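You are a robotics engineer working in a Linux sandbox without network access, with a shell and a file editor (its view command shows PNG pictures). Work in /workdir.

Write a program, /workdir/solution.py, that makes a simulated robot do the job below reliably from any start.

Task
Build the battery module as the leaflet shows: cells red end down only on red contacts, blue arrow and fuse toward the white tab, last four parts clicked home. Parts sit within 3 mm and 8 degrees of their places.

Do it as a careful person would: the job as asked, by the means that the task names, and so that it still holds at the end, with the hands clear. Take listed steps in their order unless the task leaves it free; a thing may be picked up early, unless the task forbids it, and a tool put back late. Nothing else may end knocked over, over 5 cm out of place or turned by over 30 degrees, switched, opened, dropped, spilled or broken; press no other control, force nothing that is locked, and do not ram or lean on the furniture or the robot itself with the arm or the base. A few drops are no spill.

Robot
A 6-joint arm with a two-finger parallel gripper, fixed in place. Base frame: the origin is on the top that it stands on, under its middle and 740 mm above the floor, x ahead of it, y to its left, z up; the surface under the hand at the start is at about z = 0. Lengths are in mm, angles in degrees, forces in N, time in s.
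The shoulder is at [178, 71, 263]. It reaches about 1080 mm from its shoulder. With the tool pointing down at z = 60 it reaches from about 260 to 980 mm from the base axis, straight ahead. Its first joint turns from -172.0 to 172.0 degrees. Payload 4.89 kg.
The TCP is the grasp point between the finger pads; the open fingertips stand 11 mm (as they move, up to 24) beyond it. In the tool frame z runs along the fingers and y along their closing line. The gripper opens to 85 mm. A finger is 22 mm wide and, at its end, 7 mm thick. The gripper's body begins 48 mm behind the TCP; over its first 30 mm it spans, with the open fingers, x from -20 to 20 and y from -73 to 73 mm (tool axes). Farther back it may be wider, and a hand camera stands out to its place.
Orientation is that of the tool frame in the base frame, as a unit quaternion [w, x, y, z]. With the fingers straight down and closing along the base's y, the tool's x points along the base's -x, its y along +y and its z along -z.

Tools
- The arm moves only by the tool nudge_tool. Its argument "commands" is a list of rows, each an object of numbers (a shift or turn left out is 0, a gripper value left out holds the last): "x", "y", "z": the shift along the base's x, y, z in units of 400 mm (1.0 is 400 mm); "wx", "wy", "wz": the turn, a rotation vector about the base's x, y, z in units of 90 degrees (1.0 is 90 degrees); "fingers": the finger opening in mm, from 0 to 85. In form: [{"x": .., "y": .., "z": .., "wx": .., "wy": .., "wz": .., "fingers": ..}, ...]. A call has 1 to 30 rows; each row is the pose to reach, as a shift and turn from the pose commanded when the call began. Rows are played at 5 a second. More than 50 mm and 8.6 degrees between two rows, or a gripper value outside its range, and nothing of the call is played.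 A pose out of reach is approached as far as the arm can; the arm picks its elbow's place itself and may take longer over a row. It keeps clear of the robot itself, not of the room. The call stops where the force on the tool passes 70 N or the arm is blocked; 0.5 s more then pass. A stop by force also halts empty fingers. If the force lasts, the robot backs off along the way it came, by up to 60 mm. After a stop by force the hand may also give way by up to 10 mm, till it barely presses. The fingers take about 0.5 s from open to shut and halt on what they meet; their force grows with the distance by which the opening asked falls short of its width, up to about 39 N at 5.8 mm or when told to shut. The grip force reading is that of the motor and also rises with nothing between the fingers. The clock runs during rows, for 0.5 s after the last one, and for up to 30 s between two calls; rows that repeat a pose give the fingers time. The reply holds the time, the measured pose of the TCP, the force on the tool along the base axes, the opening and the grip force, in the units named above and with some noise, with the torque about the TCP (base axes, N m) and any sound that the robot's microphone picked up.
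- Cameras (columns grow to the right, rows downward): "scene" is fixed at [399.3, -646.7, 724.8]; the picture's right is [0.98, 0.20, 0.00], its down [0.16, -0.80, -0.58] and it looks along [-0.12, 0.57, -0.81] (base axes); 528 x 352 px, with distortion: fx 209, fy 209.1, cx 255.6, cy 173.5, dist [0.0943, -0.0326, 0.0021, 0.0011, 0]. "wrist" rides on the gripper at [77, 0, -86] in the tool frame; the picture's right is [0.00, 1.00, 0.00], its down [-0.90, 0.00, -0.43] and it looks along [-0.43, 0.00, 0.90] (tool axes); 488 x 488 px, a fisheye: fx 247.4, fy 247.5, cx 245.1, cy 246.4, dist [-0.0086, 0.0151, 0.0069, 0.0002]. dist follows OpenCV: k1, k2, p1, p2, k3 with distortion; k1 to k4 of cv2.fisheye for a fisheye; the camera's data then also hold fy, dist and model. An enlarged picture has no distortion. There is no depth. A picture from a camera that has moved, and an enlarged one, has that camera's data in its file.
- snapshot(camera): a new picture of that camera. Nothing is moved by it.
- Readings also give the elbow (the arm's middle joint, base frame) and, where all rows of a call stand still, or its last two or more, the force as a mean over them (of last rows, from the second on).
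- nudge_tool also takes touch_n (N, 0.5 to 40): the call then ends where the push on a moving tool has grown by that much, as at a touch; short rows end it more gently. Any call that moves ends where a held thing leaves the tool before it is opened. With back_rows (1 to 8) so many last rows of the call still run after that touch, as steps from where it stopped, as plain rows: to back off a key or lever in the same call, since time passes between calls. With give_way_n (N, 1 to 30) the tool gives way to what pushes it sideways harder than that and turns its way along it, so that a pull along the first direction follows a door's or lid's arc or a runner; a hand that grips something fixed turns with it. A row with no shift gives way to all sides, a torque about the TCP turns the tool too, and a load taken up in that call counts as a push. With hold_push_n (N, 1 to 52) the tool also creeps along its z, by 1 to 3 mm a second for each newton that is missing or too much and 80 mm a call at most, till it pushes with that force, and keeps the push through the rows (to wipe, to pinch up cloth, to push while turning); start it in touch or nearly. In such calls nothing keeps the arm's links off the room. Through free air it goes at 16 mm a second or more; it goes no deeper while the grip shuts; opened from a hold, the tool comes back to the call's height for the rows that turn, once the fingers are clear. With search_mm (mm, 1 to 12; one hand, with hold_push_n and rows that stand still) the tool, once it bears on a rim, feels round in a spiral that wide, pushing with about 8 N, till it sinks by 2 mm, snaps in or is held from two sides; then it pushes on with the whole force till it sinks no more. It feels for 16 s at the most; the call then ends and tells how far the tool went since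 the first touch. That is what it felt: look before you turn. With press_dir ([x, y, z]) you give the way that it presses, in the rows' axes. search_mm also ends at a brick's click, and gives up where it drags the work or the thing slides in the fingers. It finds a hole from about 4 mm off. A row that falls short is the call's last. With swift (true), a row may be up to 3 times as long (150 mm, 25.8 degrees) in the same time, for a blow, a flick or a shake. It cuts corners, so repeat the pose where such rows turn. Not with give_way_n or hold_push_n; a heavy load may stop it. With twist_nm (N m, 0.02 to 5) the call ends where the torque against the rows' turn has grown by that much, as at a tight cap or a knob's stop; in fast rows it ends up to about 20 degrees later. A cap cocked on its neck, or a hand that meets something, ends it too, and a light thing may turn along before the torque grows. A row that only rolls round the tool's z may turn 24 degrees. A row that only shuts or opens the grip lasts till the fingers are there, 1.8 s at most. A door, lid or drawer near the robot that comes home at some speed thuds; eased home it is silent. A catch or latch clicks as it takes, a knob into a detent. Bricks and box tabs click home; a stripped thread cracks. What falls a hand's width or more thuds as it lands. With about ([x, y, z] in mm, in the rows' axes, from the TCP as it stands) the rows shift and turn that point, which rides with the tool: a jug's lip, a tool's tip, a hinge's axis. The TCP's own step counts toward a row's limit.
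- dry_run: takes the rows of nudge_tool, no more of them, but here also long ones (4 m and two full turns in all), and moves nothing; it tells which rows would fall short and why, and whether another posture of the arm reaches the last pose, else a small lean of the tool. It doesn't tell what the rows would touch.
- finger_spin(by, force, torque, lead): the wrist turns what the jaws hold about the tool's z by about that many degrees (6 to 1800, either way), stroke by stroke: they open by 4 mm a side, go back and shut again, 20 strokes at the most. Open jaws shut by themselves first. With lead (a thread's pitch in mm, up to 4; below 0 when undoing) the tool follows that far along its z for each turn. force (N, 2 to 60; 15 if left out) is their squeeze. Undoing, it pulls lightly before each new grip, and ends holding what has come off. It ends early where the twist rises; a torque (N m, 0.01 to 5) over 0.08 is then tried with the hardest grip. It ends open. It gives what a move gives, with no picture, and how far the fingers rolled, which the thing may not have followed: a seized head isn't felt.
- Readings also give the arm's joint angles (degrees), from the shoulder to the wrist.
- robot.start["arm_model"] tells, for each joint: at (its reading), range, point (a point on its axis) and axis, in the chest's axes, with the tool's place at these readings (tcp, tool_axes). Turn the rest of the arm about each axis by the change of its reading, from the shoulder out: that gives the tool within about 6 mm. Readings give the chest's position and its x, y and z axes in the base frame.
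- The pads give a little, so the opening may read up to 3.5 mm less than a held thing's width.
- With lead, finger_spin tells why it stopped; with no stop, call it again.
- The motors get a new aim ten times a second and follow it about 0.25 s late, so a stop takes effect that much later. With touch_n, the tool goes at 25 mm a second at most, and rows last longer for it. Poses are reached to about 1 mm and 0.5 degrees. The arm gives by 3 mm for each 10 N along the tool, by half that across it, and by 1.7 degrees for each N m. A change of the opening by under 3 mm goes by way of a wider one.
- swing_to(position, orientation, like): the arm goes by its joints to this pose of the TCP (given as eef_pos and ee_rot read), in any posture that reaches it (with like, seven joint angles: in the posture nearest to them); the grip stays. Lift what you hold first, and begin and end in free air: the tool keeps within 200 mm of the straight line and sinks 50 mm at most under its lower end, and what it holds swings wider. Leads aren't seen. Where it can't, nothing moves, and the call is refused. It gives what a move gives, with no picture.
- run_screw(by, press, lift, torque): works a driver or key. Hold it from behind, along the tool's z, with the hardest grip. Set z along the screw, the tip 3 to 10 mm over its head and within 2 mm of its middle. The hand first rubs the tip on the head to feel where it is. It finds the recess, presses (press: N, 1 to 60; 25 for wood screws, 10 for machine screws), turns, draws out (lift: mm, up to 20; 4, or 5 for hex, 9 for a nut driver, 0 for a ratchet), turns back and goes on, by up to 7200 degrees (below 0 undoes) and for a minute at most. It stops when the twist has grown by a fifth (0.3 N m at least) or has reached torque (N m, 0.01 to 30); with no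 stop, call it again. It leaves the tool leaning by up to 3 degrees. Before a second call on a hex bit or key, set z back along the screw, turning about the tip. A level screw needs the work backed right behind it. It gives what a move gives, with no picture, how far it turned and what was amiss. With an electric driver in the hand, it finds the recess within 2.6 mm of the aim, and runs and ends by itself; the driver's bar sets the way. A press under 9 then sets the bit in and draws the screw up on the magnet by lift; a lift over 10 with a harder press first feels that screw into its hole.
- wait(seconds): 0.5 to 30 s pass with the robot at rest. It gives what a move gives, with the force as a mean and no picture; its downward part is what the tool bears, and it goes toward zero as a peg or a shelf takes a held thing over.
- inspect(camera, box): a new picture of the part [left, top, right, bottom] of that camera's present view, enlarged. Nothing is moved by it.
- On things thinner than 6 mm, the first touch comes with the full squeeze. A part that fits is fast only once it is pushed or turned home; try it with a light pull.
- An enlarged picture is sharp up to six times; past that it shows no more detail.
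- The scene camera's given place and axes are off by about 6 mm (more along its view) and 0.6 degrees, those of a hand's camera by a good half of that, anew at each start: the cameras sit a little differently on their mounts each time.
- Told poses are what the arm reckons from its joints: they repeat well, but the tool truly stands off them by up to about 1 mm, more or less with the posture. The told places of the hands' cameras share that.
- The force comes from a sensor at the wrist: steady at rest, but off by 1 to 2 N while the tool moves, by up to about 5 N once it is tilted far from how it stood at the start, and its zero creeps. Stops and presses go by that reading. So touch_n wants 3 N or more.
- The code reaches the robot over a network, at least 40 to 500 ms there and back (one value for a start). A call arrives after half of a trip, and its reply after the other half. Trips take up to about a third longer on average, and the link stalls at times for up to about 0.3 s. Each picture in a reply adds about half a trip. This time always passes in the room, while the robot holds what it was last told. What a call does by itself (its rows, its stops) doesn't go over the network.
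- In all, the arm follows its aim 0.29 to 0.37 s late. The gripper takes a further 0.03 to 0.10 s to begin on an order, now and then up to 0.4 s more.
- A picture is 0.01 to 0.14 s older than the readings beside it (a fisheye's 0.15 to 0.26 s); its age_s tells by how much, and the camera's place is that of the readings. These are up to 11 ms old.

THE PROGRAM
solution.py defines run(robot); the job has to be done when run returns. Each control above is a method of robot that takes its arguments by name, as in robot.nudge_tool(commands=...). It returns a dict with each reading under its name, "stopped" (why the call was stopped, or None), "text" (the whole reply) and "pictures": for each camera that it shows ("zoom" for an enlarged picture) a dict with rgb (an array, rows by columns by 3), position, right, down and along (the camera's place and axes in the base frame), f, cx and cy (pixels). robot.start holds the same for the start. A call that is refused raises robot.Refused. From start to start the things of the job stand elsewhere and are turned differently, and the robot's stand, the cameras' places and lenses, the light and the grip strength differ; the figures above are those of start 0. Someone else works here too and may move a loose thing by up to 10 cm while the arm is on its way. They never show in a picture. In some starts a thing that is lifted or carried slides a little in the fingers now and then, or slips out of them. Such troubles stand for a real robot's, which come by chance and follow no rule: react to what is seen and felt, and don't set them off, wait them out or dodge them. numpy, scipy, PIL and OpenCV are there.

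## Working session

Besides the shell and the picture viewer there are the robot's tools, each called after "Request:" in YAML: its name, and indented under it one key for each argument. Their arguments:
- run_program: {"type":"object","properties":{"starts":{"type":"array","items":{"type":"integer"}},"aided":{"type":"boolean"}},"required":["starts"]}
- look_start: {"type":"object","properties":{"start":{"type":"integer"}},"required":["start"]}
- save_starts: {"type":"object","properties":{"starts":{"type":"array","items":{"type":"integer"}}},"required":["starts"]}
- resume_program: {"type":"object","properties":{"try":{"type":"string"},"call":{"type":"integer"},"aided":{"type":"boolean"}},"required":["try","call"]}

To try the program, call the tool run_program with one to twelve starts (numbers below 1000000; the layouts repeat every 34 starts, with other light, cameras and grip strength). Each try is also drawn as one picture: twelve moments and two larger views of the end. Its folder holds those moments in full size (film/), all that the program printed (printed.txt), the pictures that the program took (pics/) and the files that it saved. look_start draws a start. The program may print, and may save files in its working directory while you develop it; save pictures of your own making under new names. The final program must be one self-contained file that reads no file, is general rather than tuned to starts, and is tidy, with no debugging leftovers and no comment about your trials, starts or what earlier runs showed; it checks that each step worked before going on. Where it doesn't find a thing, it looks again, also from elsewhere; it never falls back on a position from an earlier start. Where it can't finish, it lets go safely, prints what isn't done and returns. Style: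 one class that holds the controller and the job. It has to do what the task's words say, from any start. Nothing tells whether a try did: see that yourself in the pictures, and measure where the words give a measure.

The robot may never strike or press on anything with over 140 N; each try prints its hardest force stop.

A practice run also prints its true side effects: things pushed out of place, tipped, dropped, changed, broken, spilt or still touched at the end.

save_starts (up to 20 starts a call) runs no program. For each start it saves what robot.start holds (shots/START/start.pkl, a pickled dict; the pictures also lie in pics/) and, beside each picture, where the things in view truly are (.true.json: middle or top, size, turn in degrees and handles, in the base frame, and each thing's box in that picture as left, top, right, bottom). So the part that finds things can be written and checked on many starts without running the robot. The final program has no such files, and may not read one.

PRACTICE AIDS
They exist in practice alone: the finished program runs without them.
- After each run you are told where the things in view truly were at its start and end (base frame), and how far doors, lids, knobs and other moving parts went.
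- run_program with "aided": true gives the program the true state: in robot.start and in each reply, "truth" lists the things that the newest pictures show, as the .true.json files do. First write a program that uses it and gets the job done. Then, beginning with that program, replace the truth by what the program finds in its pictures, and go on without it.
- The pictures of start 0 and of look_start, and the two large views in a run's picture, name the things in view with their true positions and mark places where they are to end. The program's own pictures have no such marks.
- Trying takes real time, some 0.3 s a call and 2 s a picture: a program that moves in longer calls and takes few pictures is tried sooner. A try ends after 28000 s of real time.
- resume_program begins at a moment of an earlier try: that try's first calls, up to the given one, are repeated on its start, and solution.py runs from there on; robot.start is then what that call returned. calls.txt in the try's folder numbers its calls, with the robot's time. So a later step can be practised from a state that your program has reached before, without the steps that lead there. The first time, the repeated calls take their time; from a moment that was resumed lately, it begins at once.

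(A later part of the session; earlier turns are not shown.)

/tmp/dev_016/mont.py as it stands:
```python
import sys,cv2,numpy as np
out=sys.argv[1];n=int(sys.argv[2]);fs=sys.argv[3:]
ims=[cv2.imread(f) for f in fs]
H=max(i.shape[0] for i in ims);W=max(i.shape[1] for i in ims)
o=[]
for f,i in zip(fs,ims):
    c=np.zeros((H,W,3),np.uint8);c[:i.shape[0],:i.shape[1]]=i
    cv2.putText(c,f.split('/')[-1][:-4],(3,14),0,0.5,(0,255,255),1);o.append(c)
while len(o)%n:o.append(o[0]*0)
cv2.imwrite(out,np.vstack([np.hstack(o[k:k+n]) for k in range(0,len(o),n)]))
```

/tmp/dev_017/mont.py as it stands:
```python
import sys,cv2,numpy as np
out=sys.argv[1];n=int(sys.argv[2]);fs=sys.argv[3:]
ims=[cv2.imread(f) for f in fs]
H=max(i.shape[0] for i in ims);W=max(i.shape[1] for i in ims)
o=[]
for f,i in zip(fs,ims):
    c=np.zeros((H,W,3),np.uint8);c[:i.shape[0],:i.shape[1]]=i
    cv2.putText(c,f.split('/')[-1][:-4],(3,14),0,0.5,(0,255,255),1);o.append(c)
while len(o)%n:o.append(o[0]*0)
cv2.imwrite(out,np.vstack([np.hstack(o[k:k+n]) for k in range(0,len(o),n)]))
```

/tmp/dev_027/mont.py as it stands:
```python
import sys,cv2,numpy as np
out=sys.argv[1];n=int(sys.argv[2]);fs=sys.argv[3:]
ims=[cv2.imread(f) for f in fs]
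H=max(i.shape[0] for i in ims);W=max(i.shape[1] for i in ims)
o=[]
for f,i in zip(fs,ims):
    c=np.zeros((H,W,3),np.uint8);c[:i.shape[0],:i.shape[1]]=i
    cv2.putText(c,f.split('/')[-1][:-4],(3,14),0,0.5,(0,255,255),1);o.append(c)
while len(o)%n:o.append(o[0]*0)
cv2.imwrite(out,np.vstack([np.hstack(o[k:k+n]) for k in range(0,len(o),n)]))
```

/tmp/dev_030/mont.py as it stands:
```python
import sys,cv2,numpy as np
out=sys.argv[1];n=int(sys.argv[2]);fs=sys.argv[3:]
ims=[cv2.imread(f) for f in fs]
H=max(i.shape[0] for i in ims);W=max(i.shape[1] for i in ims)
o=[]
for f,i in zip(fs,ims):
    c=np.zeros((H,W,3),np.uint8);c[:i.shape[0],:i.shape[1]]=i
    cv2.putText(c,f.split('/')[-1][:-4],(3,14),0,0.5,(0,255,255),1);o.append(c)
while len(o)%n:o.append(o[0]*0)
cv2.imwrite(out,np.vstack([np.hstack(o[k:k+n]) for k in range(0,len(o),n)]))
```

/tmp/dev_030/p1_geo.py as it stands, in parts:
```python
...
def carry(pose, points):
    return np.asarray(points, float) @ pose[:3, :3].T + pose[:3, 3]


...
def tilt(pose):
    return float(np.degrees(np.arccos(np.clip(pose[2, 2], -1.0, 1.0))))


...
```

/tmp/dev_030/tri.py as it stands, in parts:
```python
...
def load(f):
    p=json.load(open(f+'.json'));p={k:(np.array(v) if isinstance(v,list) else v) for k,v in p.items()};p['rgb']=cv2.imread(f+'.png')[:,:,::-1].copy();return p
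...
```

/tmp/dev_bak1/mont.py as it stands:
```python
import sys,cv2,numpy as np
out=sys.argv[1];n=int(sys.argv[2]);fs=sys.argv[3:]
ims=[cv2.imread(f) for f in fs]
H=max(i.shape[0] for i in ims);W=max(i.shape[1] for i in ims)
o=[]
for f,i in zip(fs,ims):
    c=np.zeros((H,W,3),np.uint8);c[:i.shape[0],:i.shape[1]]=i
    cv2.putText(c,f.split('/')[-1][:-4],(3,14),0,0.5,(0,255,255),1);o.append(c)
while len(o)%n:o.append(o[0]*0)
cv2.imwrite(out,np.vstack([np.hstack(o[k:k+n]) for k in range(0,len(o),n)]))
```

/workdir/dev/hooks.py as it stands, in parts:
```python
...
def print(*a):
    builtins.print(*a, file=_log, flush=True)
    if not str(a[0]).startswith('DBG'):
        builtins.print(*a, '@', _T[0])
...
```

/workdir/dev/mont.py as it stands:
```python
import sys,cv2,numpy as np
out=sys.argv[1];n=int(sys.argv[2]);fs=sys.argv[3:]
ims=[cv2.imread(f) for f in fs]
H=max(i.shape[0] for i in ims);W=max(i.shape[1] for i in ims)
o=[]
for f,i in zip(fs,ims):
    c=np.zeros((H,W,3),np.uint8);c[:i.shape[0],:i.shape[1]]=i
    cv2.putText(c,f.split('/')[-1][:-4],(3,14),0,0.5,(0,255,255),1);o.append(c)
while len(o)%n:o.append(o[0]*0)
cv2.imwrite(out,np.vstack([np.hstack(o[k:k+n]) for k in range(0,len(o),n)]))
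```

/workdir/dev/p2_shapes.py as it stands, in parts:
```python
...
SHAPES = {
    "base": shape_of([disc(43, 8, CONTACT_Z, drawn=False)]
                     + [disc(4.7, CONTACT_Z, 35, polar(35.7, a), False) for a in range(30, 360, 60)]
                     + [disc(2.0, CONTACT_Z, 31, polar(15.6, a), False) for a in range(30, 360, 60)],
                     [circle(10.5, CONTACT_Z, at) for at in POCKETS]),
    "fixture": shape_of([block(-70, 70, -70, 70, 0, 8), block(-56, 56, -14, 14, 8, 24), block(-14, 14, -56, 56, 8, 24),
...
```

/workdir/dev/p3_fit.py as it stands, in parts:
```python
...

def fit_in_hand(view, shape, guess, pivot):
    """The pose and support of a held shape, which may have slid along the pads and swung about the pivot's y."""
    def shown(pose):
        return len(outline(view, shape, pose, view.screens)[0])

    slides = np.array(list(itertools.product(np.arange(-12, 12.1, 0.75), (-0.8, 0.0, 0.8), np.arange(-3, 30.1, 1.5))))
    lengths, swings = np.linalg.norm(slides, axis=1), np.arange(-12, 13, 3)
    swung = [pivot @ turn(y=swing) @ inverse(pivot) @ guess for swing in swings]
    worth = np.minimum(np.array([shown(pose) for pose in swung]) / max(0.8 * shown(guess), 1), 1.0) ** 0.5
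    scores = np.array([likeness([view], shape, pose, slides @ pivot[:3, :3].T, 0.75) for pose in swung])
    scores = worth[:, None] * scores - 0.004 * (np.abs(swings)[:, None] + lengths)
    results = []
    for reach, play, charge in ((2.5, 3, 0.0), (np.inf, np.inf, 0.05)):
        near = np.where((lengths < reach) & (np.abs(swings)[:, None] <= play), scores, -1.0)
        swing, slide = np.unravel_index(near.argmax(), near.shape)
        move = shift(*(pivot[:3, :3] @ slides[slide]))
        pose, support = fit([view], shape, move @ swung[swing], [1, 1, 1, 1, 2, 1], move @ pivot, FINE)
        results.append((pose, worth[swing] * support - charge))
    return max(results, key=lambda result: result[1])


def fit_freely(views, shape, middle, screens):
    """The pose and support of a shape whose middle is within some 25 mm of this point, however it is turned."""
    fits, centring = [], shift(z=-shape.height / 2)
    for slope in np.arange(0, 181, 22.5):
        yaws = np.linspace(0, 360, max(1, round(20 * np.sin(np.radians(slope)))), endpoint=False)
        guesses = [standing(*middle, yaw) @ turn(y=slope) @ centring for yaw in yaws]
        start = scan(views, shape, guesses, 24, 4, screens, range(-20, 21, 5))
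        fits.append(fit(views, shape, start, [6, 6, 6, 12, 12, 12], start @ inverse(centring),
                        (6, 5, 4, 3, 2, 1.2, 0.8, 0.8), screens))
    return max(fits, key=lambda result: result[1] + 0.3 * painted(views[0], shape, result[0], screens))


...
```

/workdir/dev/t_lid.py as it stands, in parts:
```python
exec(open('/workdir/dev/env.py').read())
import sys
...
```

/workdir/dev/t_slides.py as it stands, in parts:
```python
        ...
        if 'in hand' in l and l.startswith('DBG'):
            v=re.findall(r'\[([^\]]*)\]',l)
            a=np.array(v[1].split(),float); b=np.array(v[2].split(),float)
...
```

```bash
cd /workdir && python3 dev/mont.py /tmp/m.png 2 runs/033_start227/d071.jpg runs/033_start227/d074.jpg && grep -h "in hand fuse" runs/028_start*/log.txt runs/03[123]_start*/log.txt | sed 's/.*in hand fuse //' | awk '{print}' | cut -c1-130 | sed 's/\[[^]]*\] tilt/tilt/' | awk '{printf "%s\n",$0}' | sort -k3 -n -r | head -12; grep -h "grip fuse.*suits True" runs/028_start*/log.txt runs/03[123]_start*/log.txt | awk '{print $5}' | sort -n | uniq -c | tr '\n' ' '
```

```text
0.93 tilt 92.7 [0.1 0.5 0.1] [ 0.2 -2.8  0.1] | true-est [-0.8 -0.6  0.5] tilt 90 yaw -90.0
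0.92 tilt 92.6 [ 0.7 -0.2  0. ] [-0.1 -2.5 -0.1] | true-est [-0.2  0.4  0.9] tilt 90 yaw 0.0
0.78 tilt 91.8 [ 0.1 -0.8 -0.2] [0.  1.5 0.6] | true-est [-0.3 -1.  -0.4] tilt 90 yaw -45.0
0.79 tilt 91.5 [ 0.2 -0.6  1.2] [ 0.1 -1.2 -0.5] | true-est [0.  0.9 1.4] tilt 90 yaw -91.0
0.89 tilt 91.4 [-1.3  0.9  1.3] [ 1.  -1.2  0.3] | true-est [0.3 0.4 1.2] tilt 90 yaw -90.0
0.88 tilt 91.4 [ 0.8 -0.2 -0. ] [-0.1  1.4 -0. ] | true-est [-0.8 -0.8  0.6] tilt 90 yaw -45.0
0.89 tilt 91.3 [-0.4  0.4  0.8] [-0.1  1.4 -0.4] | true-est [-0.2  1.2  1. ] tilt 90 yaw -45.0
0.92 tilt 91.2 [ 0.8 -1.1 -0.6] [-0.1 -1.3  0.2] | true-est [-0.1  0.3 -0.8] tilt 90 yaw -90.0
0.80 tilt 91.1 [-1.8  0.9  1. ] [-0.2  1.1  0. ] | true-est [-0.7  1.   1.4] tilt 90 yaw -45.0
0.84 tilt 91.0 [ 0.7 -0.7 -0.3] [0.3 0.8 0.4] | true-est [ 0.8 -0.7  0.3] tilt 90 yaw -46.0
0.80 tilt 91.0 [-1.3 -0.   1.2] [-0.2  0.9  0.1] | true-est [-1.1  1.5  0.5] tilt 90 yaw 0.0
0.85 tilt 90.8 [-0.3  0.3  0. ] [-0.1 -1.  -0.1] | true-est [ 0.1 -0.6  0.2] tilt 90 yaw -135.0
      2 -45       8 -30      36 30       1 38       3 45 
```

View /tmp/m.png

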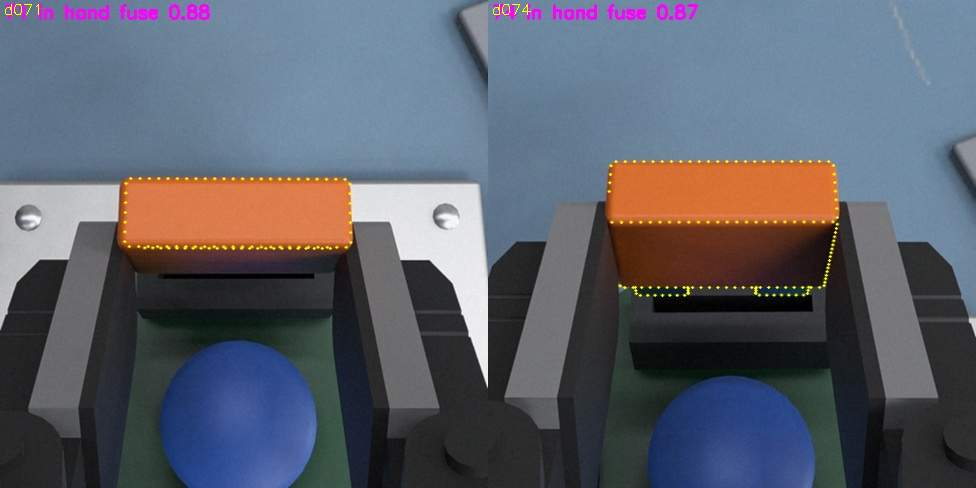

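```bash
cd /workdir && cat > dev/t_hand.py <<'E'
exec(open('/workdir/dev/env.py').read())
import re,os
src=open('/workdir/dev/p3_fit.py').read()
i=src.index('def fit_in_hand'); j=src.index('def fit_freely')
exec(src[i:j].replace('return max(results, key=lambda result: result[1])','return results'))
for log in sorted(glob.glob('/workdir/runs/028_start*/log.txt')+glob.glob('/workdir/runs/03[123]_start*/log.txt')):
    for l in open(log):
        if ' in hand ' not in l or not l.startswith('DBG'): continue
        v=[np.array(x.split(),float) for x in re.findall(r'\[([^\]]*)\]',l)]
        if np.linalg.norm(v[1])<3.5 and np.linalg.norm(v[2])<4 and (len(v)<4 or np.linalg.norm(v[3])<4): continue
        d=pickle.load(open(os.path.dirname(log)+'/d%03d.pkl'%int(l.split()[1]),'rb'))
        w=d['views'][0]
        if w['fisheye'] is False: w['fisheye']=None
        view=Record(**w,slopes={},classes={}); held=d['held']; shape=SHAPES[held.kind]
        res=fit_in_hand(view,shape,d['tool']@held.in_hand,d['tool']@held.grip.pivot)
        true=v[0]+v[3] if len(v)>3 else v[0]*np.nan
        print(log[-20:-8],l.split()[1],held.kind,held.grip.lean,*[f"| {s:.2f} err {np.linalg.norm(carry(p,[0,0,shape.height/2])-true):.1f} tilt {tilt(p):.0f}" for p,s in res],l.split('true-est')[-1].split(']')[-1].split('yaw')[0])
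E
python3 dev/t_hand.py
```

```text
028_start172 24 cell 50 | 0.93 err 2.3 tilt 88 | 0.86 err 2.8 tilt 90  tilt 89 
028_start172 33 cell 0 | 0.50 err 6.7 tilt 4 | 0.85 err 1.7 tilt 1  tilt 0 
028_start183 71 lid 0 | 0.78 err 1.1 tilt 2 | 0.79 err 1.6 tilt 1  tilt 1 
028_start189 23 cell 0 | 0.63 err 2.3 tilt 2 | 0.77 err 1.4 tilt 0  tilt 1 
028_start189 72 case 0 | 0.38 err 2.1 tilt 1 | 0.40 err 0.5 tilt 0  tilt 0 
031_start196 76 lid 0 | 0.64 err 2.4 tilt 5 | 0.75 err 1.1 tilt 1  tilt 1 
031_start201 65 fuse 30 | 0.95 err 1.3 tilt 4 | 0.85 err 1.6 tilt 4  tilt 4 
031_start202 15 cell 0 | 0.43 err 15.6 tilt 3 | 0.88 err 1.8 tilt 1  tilt 0 
031_start202 57 board 0 | 0.33 err 5.1 tilt 4 | 0.30 err 3.1 tilt 1  tilt 11 
031_start206 28 cell 0 | 0.70 err 2.3 tilt 179 | 0.87 err 1.2 tilt 179  tilt 179 
031_start207 11 cell 0 | 0.82 err 2.8 tilt 1 | 0.84 err 2.1 tilt 0  tilt 0 
031_start207 16 cell 38 | 0.37 err 24.3 tilt 180 | 0.61 err 9.8 tilt 179  tilt 179 
031_start209 44 bus plate 0 | 0.49 err 2.7 tilt 2 | 0.71 err 3.0 tilt 1  tilt 0 
032_start213 35 cell 0 | 0.49 err 11.4 tilt 1 | 0.86 err 1.5 tilt 1  tilt 1 
032_start213 56 bus plate 0 | 0.51 err 6.1 tilt 1 | 0.74 err 2.2 tilt 0  tilt 0 
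032_start213 67 board 0 | 0.46 err 4.3 tilt 4 | 0.66 err 1.8 tilt 2  tilt 2 
032_start221 68 fuse 30 | 0.87 err 2.1 tilt 3 | 0.90 err 1.6 tilt 2  tilt 2 
033_start227 71 fuse 45 | 0.80 err 2.4 tilt 5 | 0.88 err 3.8 tilt 10  tilt 0 
033_start230 69 fuse 45 | 0.44 err 4.0 tilt 3 | 0.88 err 1.4 tilt 2  tilt 2 
033_start232 15 cell 0 | 0.23 err 18.3 tilt 3 | 0.29 err 15.7 tilt 13  tilt 21 
033_start232 50 cell 15 | 0.32 err 15.9 tilt 1 | 0.87 err 1.7 tilt 0  tilt 1 
033_start232 65 board 0 | 0.69 err 1.0 tilt 1 | 0.71 err 0.7 tilt 1  tilt 1 
033_start232 73 fuse 30 | 0.94 err 0.8 tilt 3 | 0.90 err 1.0 tilt 3  tilt 3 
```

```bash
cd /workdir && wc -l dev/p*.py dev/hooks.py && cat dev/build.sh && cat dev/p7_job.py
```

```text
    90 dev/p1_geo.py
   156 dev/p2_shapes.py
   307 dev/p3_fit.py
   226 dev/p4_survey.py
   191 dev/p5_arm.py
   459 dev/p6_motion.py
   402 dev/p7_job.py
    77 dev/hooks.py
  1908 total
#!/bin/bash
cd /workdir
P="dev/p1_geo.py dev/p2_shapes.py dev/p3_fit.py dev/p4_survey.py dev/p5_arm.py dev/p6_motion.py dev/p7_job.py"
if [ "$1" = final ]; then cat $P | grep -v '#DBG$' > solution.py; else cat $P dev/hooks.py $1 > solution.py; fi
python3 -m py_compile solution.py && wc -l solution.py

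    # ------------------------------------------------------------ taking and setting down

    def rank_grips(self, thing, goals):
        """The grips that there is room for, best first; those that suit one of the goals come before all others."""
        grips = grips_of(thing.kind, thing.pose)
        if not grips:
            raise RuntimeError(f"the {thing.kind} lies so that it cannot be gripped")
        rooms = np.zeros(len(grips))
        for opening in {grip.opening for grip in grips}:
            picks = [k for k, grip in enumerate(grips) if grip.opening == opening]
            ways = [(pose, pose @ shift(z=-20), pose @ shift(z=-HOVER), shift(z=LIFT) @ pose)
                    for pose in (grips[k].pose for k in picks)]
            rooms[picks] = self.room(np.concatenate(ways), opening, but=thing).reshape(-1, 4).min(axis=1)
        efforts, ranked = self.effort([grip.pose for grip in grips]), []
        for grip, room, effort, luck in zip(grips, rooms, efforts, self.scatter(0.4, len(grips))):
            if room > 0:
                grip.room = room  #DBG
                in_hand = inverse(grip.pose) @ thing.pose
                grip.suits = room > 0.4 and bool(self.seats_for(thing.kind, in_hand, grip, goals))
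                grip.cost = (0 if grip.suits else 5 + abs(grip.lean) / 20) + 6 * max(1 - room, 0) - 0.4 * min(room, 2) \
                    + effort / 200 - (grip.opening - grip.at.width) / 12 + grip.at.charge + luck
                if thing.kind == "fuse" and grip.suits:
                    grip.cost += abs(grip.lean - 33) / 30
                ranked.append(grip)
        return sorted(ranked, key=lambda grip: grip.cost)

    def seats_for(self, kind, in_hand, grip, goals):
        """Those of the goals that a part can be brought to as it is held, best first."""
        steep = 63 if kind == "fuse" else 14
        goals = [goal for goal in goals if 180 - tilt(goal @ inverse(in_hand)) < steep]
        hemmed_in = kind == "cell" and (grip.lean or (len(self.built) >= 3 and grip.at.point[2] < 55))
        if not goals or not grip.at.builds or hemmed_in:
            return []
        tools = [shift(z=self.steps[0].clear) @ goal @ inverse(in_hand) for goal in goals]
        rooms = self.room(tools, grip.at.width + 6)
        costs = self.effort(tools) - 60 * np.minimum(rooms, 2)
        return [goals[k] for k in np.argsort(costs) if rooms[k] >= 0.8]

    def squeeze(self, thing, grip):
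        """Shuts the fingers and makes sure that they have the part."""
        self.set_fingers(0.0)
        if not holds(grip, self.gap):
            self.set_fingers(0.0)
        if not holds(grip, self.gap):
            print('DBG missed gap', self.gap, self.force)  #DBG
            self.set_fingers(grip.opening)
            raise RuntimeError(f"the fingers missed the {thing.kind}")
        in_hand = along_pads(inverse(self.tool) @ grip.pose, grip.pivot) @ inverse(grip.pose) @ thing.pose
        self.things = [other for other in self.things if other is not thing]
        self.held = Record(kind=thing.kind, solids=thing.solids, grip=grip, in_hand=in_hand, as_taken=in_hand,
                           doubt=0.0 if grip.at.builds else 10.0)

    def take(self, thing, goals):
        """Looks closely at a part and picks it up.  Returns whether the grip suits the goals."""
        views = self.examine(thing)
        grips = self.rank_grips(thing, goals)[:8]
        grip = grips[self.travel(*(grip.pose @ shift(z=-HOVER) for grip in grips))]
        print('DBG grip', thing.kind, 'lean', grip.lean, 'room', round(grip.room, 2), 'suits', grip.suits, 'open', grip.opening)  #DBG
        on_part = inverse(footing(thing.kind, thing.pose)) @ grip.pose
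        if self.covered(thing, self.tool) < 0.4:
            views.append(self.close_up(SHAPES[thing.kind], thing.pose))
            self.confirm(thing, views[-1], *self.locate(thing, views, span=0))
        grip.pose = footing(thing.kind, thing.pose) @ on_part
        self.opening = grip.opening
        self.move(grip.pose @ shift(z=-HOVER + 8))
        if self.feel(grip.pose, slow=5) and np.linalg.norm(spot(self.tool) - spot(grip.pose)) > 2.5:
            raise RuntimeError(f"the fingers met something on the way to the {thing.kind}")
        self.squeeze(thing, grip)
        self.move(shift(z=LIFT) @ self.aim, 8)
        return grip.suits

    def let_go(self, spare=8.0):
        """Opens the fingers a little.  Returns the part, at the pose where it was left."""
        held, self.held = self.held, None
        thing = thing_at(held.kind, self.tool @ held.in_hand)
        self.set_fingers(max(self.gap, held.grip.at.width) + spare)
        return thing

    def set_down(self, pose):
        """Lowers the held part to this pose on the table and opens the fingers round it."""
        doubt = self.held.doubt
        if not doubt:
            self.look_in_hand()
        tool = pose @ inverse(self.held.in_hand)
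        self.move(shift(z=7 + doubt) @ tool, 15)
        touched = self.feel(shift(z=-4 - doubt) @ tool, 3.5, slow=11 + 2 * doubt)
        if not touched or self.tool[2, 3] > tool[2, 3] + 4 + doubt:
            raise RuntimeError(f"the {self.held.kind} did not come down on the table")
        thing = self.let_go()
        thing.pose = righted(thing.kind, pose)
        self.things.append(thing)
        return thing

    def regrip(self, thing, before, grip):
        """Turns the open fingers about a part that rests between them, and takes it again."""
        pivots = straight(self.aim @ before.pivot, grip.pose @ grip.pivot, 6.0, 6.0)
        poses = [shift(z=2.5) @ pivot @ inverse(grip.pivot) for pivot in pivots]
        if not self.play(poses + [grip.pose] * 2):
            raise RuntimeError(f"the fingers met something at the {thing.kind}")
        self.squeeze(thing, grip)

    def plan_turns(self, place, rest):
        """The stations at which the held part is set down at place and gripped anew, till it rests as wanted.

        Each has the part's pose, the tool's pose that sets it down, and the next grip.
        """
        held, kind = self.held, self.held.kind
        carried = hand(0, 0, 0, 0, held.grip.lean) @ held.in_hand
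        raised = hand(0, 0, 0, 0, held.grip.lean - 90 * np.sign(held.grip.lean)) @ held.in_hand
        if kind == "case" and rest_of(raised) == UP:
            carried = raised
        pose = place @ turn(z=bearing(footing(kind, carried)[:3, 0])) @ resting(kind, rest_of(carried))
        stations = [Record(pose=pose, tool=pose @ inverse(held.in_hand), grip=None)]
        while rest not in (None, rest_of(righted(kind, pose))) and abs(held.in_hand[1, 2]) < 0.5:
            lying = rest_of(pose) == SIDE
            forward = not lying or ((pose[:3, 2] @ place[:3, 0] > 0) == (rest == DOWN))
            height, middle = LYING[kind]
            end = max(middle - 18, 0)
            point = (-end if forward else end, 0, height) if lying else (0, 0, middle + end)
            lean = (38 if lying else 50) if forward else -42
            grip = grip_of(place, pinch(point, 2 * height, 4, 1.5, ()), 0, lean, 8)
            stations[-1].grip = grip
            turned = turn(*(place[:3, 1] * (90 if forward else -90))) @ pose
            turned[:3, 3] += spot(place) - spot(footing(kind, turned))
            stations.append(Record(pose=turned, tool=turned @ inverse(pose) @ grip.pose, grip=None))
            pose = turned
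        return stations

    def open_places(self):
        """Places on the table with room round them for the held part, best first, each with its cost."""
        table = chart_map(self.chart, "table", 0)[..., 0] > 0.6
        clear = cv2.distanceTransform(np.pad(table, 1).astype(np.uint8), cv2.DIST_L2, 3)[1:-1, 1:-1] * GRID
        points, clear = self.chart.points[::10, ::10].reshape(-1, 3), clear[::10, ::10].ravel()
        for thing in self.things:
            clear = np.minimum(clear, distance(thing.solids, carry(inverse(thing.pose), points)))
        radius, from_base, from_hand = (np.linalg.norm(points[:, :2] - place[:2], axis=1)
                                        for place in (SHOULDER, spot(self.base), spot(self.aim)))
        cost = from_base + 0.3 * from_hand + 4 * np.maximum(100 - clear, 0) \
            + 3 * np.maximum(np.abs(radius - 590) - 150, 0) + self.scatter(30, len(points))
        return [(cost[k], points[k, :2]) for k in np.argsort(cost) if clear[k] > self.held.solids[0].half[0] + 30]

    def plans_for(self, rest, goals):
        """Plans to set the held part down, best first: those after which a grip suits the goals."""
        options, suited, others = [], [], []
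        for cost, place in self.open_places()[:60]:
            for yaw in range(0, 360, 45):
                stations = self.plan_turns(standing(*place, 0, yaw), rest)
                tools = [station.tool for station in stations] + [station.grip.pose for station in stations[:-1]]
                lifted = [shift(z=12) @ tool for tool in tools] + [tools[len(stations) - 1] @ shift(z=-HOVER)]
                room = self.room(lifted, self.held.grip.opening).min()
                if room >= 1.2:
                    options.append((cost + self.effort(tools).max() - 80 * min(room, 2), stations))
            if len(options) > 40:
                break
        for _, stations in sorted(options, key=lambda option: option[0]):
            left = thing_at(self.held.kind, righted(self.held.kind, stations[-1].pose))
            wanted = goals and len(suited) < 3 and len(others) < 20
            suits = wanted and any(grip.suits for grip in self.rank_grips(left, goals)[:1])
            (suited if suits else others).append(stations)
        return suited + others

    def rearrange(self, rest=None, goals=()):
        """Sets the held part down on an open stretch of the table, and turns it over there till it rests as wanted."""
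        plans = self.plans_for(rest, goals)
        if not plans:
            self.held.in_hand, self.held.doubt = self.held.as_taken, max(self.held.doubt, 15.0)
            plans = self.plans_for(None, ())
        stations = plans[self.travel(*(shift(z=HOVER) @ stations[0].tool for stations in plans))]
        self.check_table()
        for station, following in zip(stations, stations[1:] + [None]):
            before = self.held.grip
            thing = self.set_down(station.pose)
            if following:
                self.regrip(thing, before, station.grip)
                raised = [shift(z=25) @ tool @ station.grip.pivot for tool in (self.aim, following.tool)]
                raised[0][2, 3] = raised[1][2, 3] = max(raised[0][2, 3], raised[1][2, 3])
                self.arrive(straight(self.aim, raised[0] @ inverse(station.grip.pivot), 12)
                            + [pivot @ inverse(station.grip.pivot) for pivot in straight(*raised)])
        self.set_fingers(self.opening + 8)
        self.back_off()
        return thing

    def fetch(self, step, goals):
        """Takes a part for the step, so that it can be brought to one of the goals."""
        def trouble(thing):
            turns = ({DOWN: 0, SIDE: 1, UP: 2} if step.rest == DOWN else {UP: 0, SIDE: 3, DOWN: 4})[rest_of(thing.pose)]
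            return 1000 * turns + apart(thing.pose, self.base) + self.scatter(150, 1)[0] - 9000 * bool(thing.floor)

        if not any(thing.kind == step.kind for thing in self.things):
            raise RuntimeError(f"no {step.kind} is to be seen")
        thing = min((thing for thing in self.things if thing.kind == step.kind), key=trouble)
        for _ in range(4):
            if self.take(thing, goals):
                return
            thing = self.rearrange(step.rest if step.kind in ("cell", "sleeve", "cap") else None, goals)
        raise RuntimeError(f"the {step.kind} could not be gripped as it is needed")

    # ------------------------------------------------------------ building

    def goals_for(self, step):
        """The poses that the step's part may end in: all turns of it that look the same."""
        under = self.base if step.on == "base" else next(thing.pose for thing in self.built if thing.kind == step.on)
        return [under @ standing(*step.at, yaw) @ resting(step.kind, step.rest)
                for yaw in range(0, 360, SHAPES[step.kind].period or 15)]

    def way_in(self, step, tool, start):
        """The tool's poses from start above the part's place to where the hand has done its part.

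        The case passes between the loose stack's middle and the base's, and draws the stack along further down.
        """
        if step.kind == "case":
            lean = spot(next(thing.pose for thing in self.built if thing.kind == "board")) - spot(self.base)
            heights = [start] + [height for height in (48, 20) if height < start - 3] + [step.slack]
            return [shift(*(lean[:2] * np.interp(height, [20, 48], [0, 0.65])), height) @ tool for height in heights]
        stop = step.slack if step.click else -3.0
        if step.kind == "cell" and step.clear:
            tips = carry(tool, [[side * 11, 0, tip_length(self.gap)] for side in (1, -1)])[:, 2].min()
            stop = CONTACT_Z + SHAPES["cell"].height + 1.5 - tips
        return [shift(z=start) @ tool, shift(z=stop) @ tool]

    def enter(self, step, tool, way, unloaded):
        """Feels the held part along its way in.  Returns whether it got past all that it can catch on."""
        if step.kind == "fuse":
            self.creep(way[-1][2, 3], 4.0, unloaded)
        elif step.kind == "case":
            for pose in way:
                if self.feel(pose, 3.5, 2.4):
                    break
        else:
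            self.feel(way[-1], 6.0, slow=step.slack + 4)
        print('DBG felt', spot(self.tool) - spot(tool), self.force, bool(self.reading["stopped"]))  #DBG
        return self.tool[2, 3] < (way[-1][2, 3] + 1.3 if step.click else max(way[-1][2, 3], tool[2, 3]) + step.slack)

    def insert(self, step, goals):
        """Brings the held part over its place and feels it in.  Where it catches: looks again, then tries to the sides.

        The lid is only set on, to be pressed later: a lid that snaps while it is gripped can lever the case off.
        """
        held, snaps = self.held, self.snaps
        seats = self.seats_for(step.kind, held.in_hand, held.grip, goals)
        self.left_at = goals[0]
        self.left_at = seats[self.travel(*(shift(z=step.entry + 12) @ seat @ inverse(held.in_hand) for seat in seats))]
        start, lowest, asides = step.entry, np.inf, [None]
        while asides:
            aside = asides.pop(0)
            if aside is None:
                self.look_in_hand()
            sideways = self.base @ shift(*(() if aside is None else aside)) @ inverse(self.base)
            tool = sideways @ self.left_at @ inverse(held.in_hand)
            entry, *way = self.way_in(step, tool, start)
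            self.move(entry, 15)
            unloaded = self.force
            entered = self.enter(step, tool, way, unloaded)
            if entered and step.click and self.snaps == snaps:
                self.creep(tool[2, 3] - 6, LID_REST if step.kind == "lid" else step.click, unloaded)
            if self.snaps < snaps:
                raise RuntimeError("a part has popped out")
            if entered or self.snaps > snaps:
                self.ease_off()
                return
            caught = self.tool[2, 3] - tool[2, 3]
            if caught < lowest - 8:
                lowest, asides = caught, [None] + SIDE_STEPS
            start = caught + 8
            self.play(straight(self.aim, shift(z=tool[2, 3] + start + 3 - self.aim[2, 3]) @ self.aim, 8))
        raise RuntimeError(f"the {step.kind} does not go in")

    def measure_built(self, step, goal, under):
        """Looks at the step's part in the module, from a second side if need be.

        Returns the pictures, the part's pose (None if it is not made out) and whether it sits in its place.
        """
        shape, views, thing = SHAPES[step.kind], [], thing_at(step.kind, goal)
        top, screens = carry(goal, [0, 0, shape.height * (step.rest == UP)]), self.screens_near(thing)
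        self.opening = OPEN
        self.built.append(thing)
        try:
            for yaws in ((0, 30, -30), (120, -120, 90, -90)):
                self.travel(*(hand(*top[:2], top[2] + 90, leaning(self.aim)[1] + yaw) for yaw in yaws))
                views.append(self.close_up(SHAPES[under.kind], under.pose) if under else self.close_up(shape, goal))
                pose, support = fit_near(views, shape, goal, screens)
                off, askew = spot(pose) - spot(goal), np.linalg.norm(rotation_vector(pose @ inverse(goal)))
                self.debug('built', step.kind, views, pose, support, screens, off, rotation_vector(pose @ inverse(goal)))  #DBG
                colourless = step.click and painted(views[-1], shape, pose, screens) < 0.2
                seen = support > (0.8 if colourless else 0.56)
                if seen and np.linalg.norm(off[:2]) < (4.5 if under else 3.5) and abs(off[2]) < 3.5 and askew < 7:
                    return views, pose, True
            return views, pose if seen else None, False
        finally:
            self.built.pop()

    def inspect_built(self, step, goal):
        """Makes sure that the step's part sits in its place, and measures it and the part that it has moved along."""
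        under = next((other for other in self.built if other.kind == step.on and step.on != "case"), None)
        views, pose, seated = self.measure_built(step, goal, under)
        self.left_at = None
        if not seated:
            if pose is not None:
                self.things.append(thing_at(step.kind, pose, floor=footing(step.kind, pose)[2, 3]))
            raise RuntimeError(f"the {step.kind} does not sit in its place")
        flat = step.kind in ("bus plate", "board")
        self.built.append(thing_at(step.kind, upright(pose) if flat else shift(*(spot(pose) - spot(goal))) @ goal))
        if under:
            shape = SHAPES[under.kind]
            screens = [(other.pose, other.solids) for other in self.built if other.pose[2, 3] > under.pose[2, 3]]
            start = scan(views, shape, [under.pose], 3.75, 0.75, screens)
            pose, support = fit(views, shape, start, [1.5, 1.5, 0.3, 0, 0, 2], None, FINE, screens)
            print('DBG under', under.kind, round(support, 2), spot(pose) - spot(under.pose), spot(pose) - spot(self.base), round(bearing(pose[:3, 0]) - bearing(self.base[:3, 0]), 1))  #DBG
            if support > 0.55:
                under.pose = pose

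    def secure(self):
        """Presses with the fingertips on the parts that should have snapped in, as long as a snap is lacking.

        The case, once it is on, comes first; the lid, once it is on, hides all the others.
        """
        due = [(step, thing) for step, thing in zip(STEPS, self.built) if step.click]
        for step, thing in due[3:] or due[2:] + due[:2]:
            if self.snaps < len(due):
                point, self.opening = spot(thing.pose) + self.base[:3, :3] @ PRESS_POINTS[thing.kind], 0.0
                top = max(other.pose[2, 3] + SHAPES[other.kind].height for _, other in due) + 10
                goals = [hand(*point[:2], top + tip_length(0), bearing(self.base[:3, 0]) + yaw) for yaw in (0, 180)]
                self.travel(*(goals[k] for k in np.argsort(self.effort(goals))))
                self.move(shift(z=point[2] + 5 - top) @ self.aim, 8)
                self.creep(self.aim[2, 3] - 12, step.click + self.failures, self.force)
                self.ease_off()
                self.back_off(top + 20 - point[2])
        if self.snaps < len(due):
            raise RuntimeError("a part has not clicked home")

    def build(self):
        """Does the next step, or as much of it as is left after a mishap."""
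        step = self.steps[0]
        if self.left_at is None:
            self.secure()
            goals = self.goals_for(step)
            self.fetch(step, goals)
            self.insert(step, goals)
            self.let_go(6.0)
            self.back_off(30)
        self.inspect_built(step, self.left_at)
        self.steps.pop(0)

    def attempt(self, action):
        """Returns whether the action worked."""
        try:
            action()
        except RuntimeError as trouble:
            print(f"Trouble: {trouble}.")
            return False
        return True

    def recover(self):
        """Goes into free air, frees the hand, and looks the table over anew."""
        if self.left_at is not None and (self.held or apart(self.tool, self.base) > 120):
            self.left_at = None
        self.withdraw()
        if self.held and not self.attempt(self.rearrange):
            self.withdraw()
        if self.chart and self.steps:
            self.survey()
        if self.held:
            self.rearrange()

    def persist(self, action):
        """Tries an action till it works, with a recovery after each failure."""
        for failures in range(TRIES):
            self.failures = failures
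            if (not failures or self.attempt(self.recover)) and self.attempt(action):
                return
        raise RuntimeError("too many tries have failed")

    def park(self):
        """Sets down what is still in the hand, and lifts the open hand clear."""
        self.attempt(self.withdraw)
        if self.held:
            self.attempt(self.rearrange)
        self.attempt(self.lower_and_release)
        self.attempt(self.withdraw)

    def lower_and_release(self):
        """Lowers a part that is still held till it touches what is under it, and lets go."""
        if self.held:
            self.feel(shift(z=-self.aim[2, 3]) @ self.aim)
            self.let_go()

    def run(self):
        try:
            self.persist(self.set_up)
            while self.steps:
                self.persist(self.build)
            self.persist(self.secure)
            print("The module is built.")
        except RuntimeError as trouble:
            undone = [step.kind for step in self.steps] or ["the last click"]
            print(f"Given up, as {trouble}.  Not done: {', '.join(undone)}.")
        self.park()


def run(robot):
    ModuleBuilder(robot).run()
```

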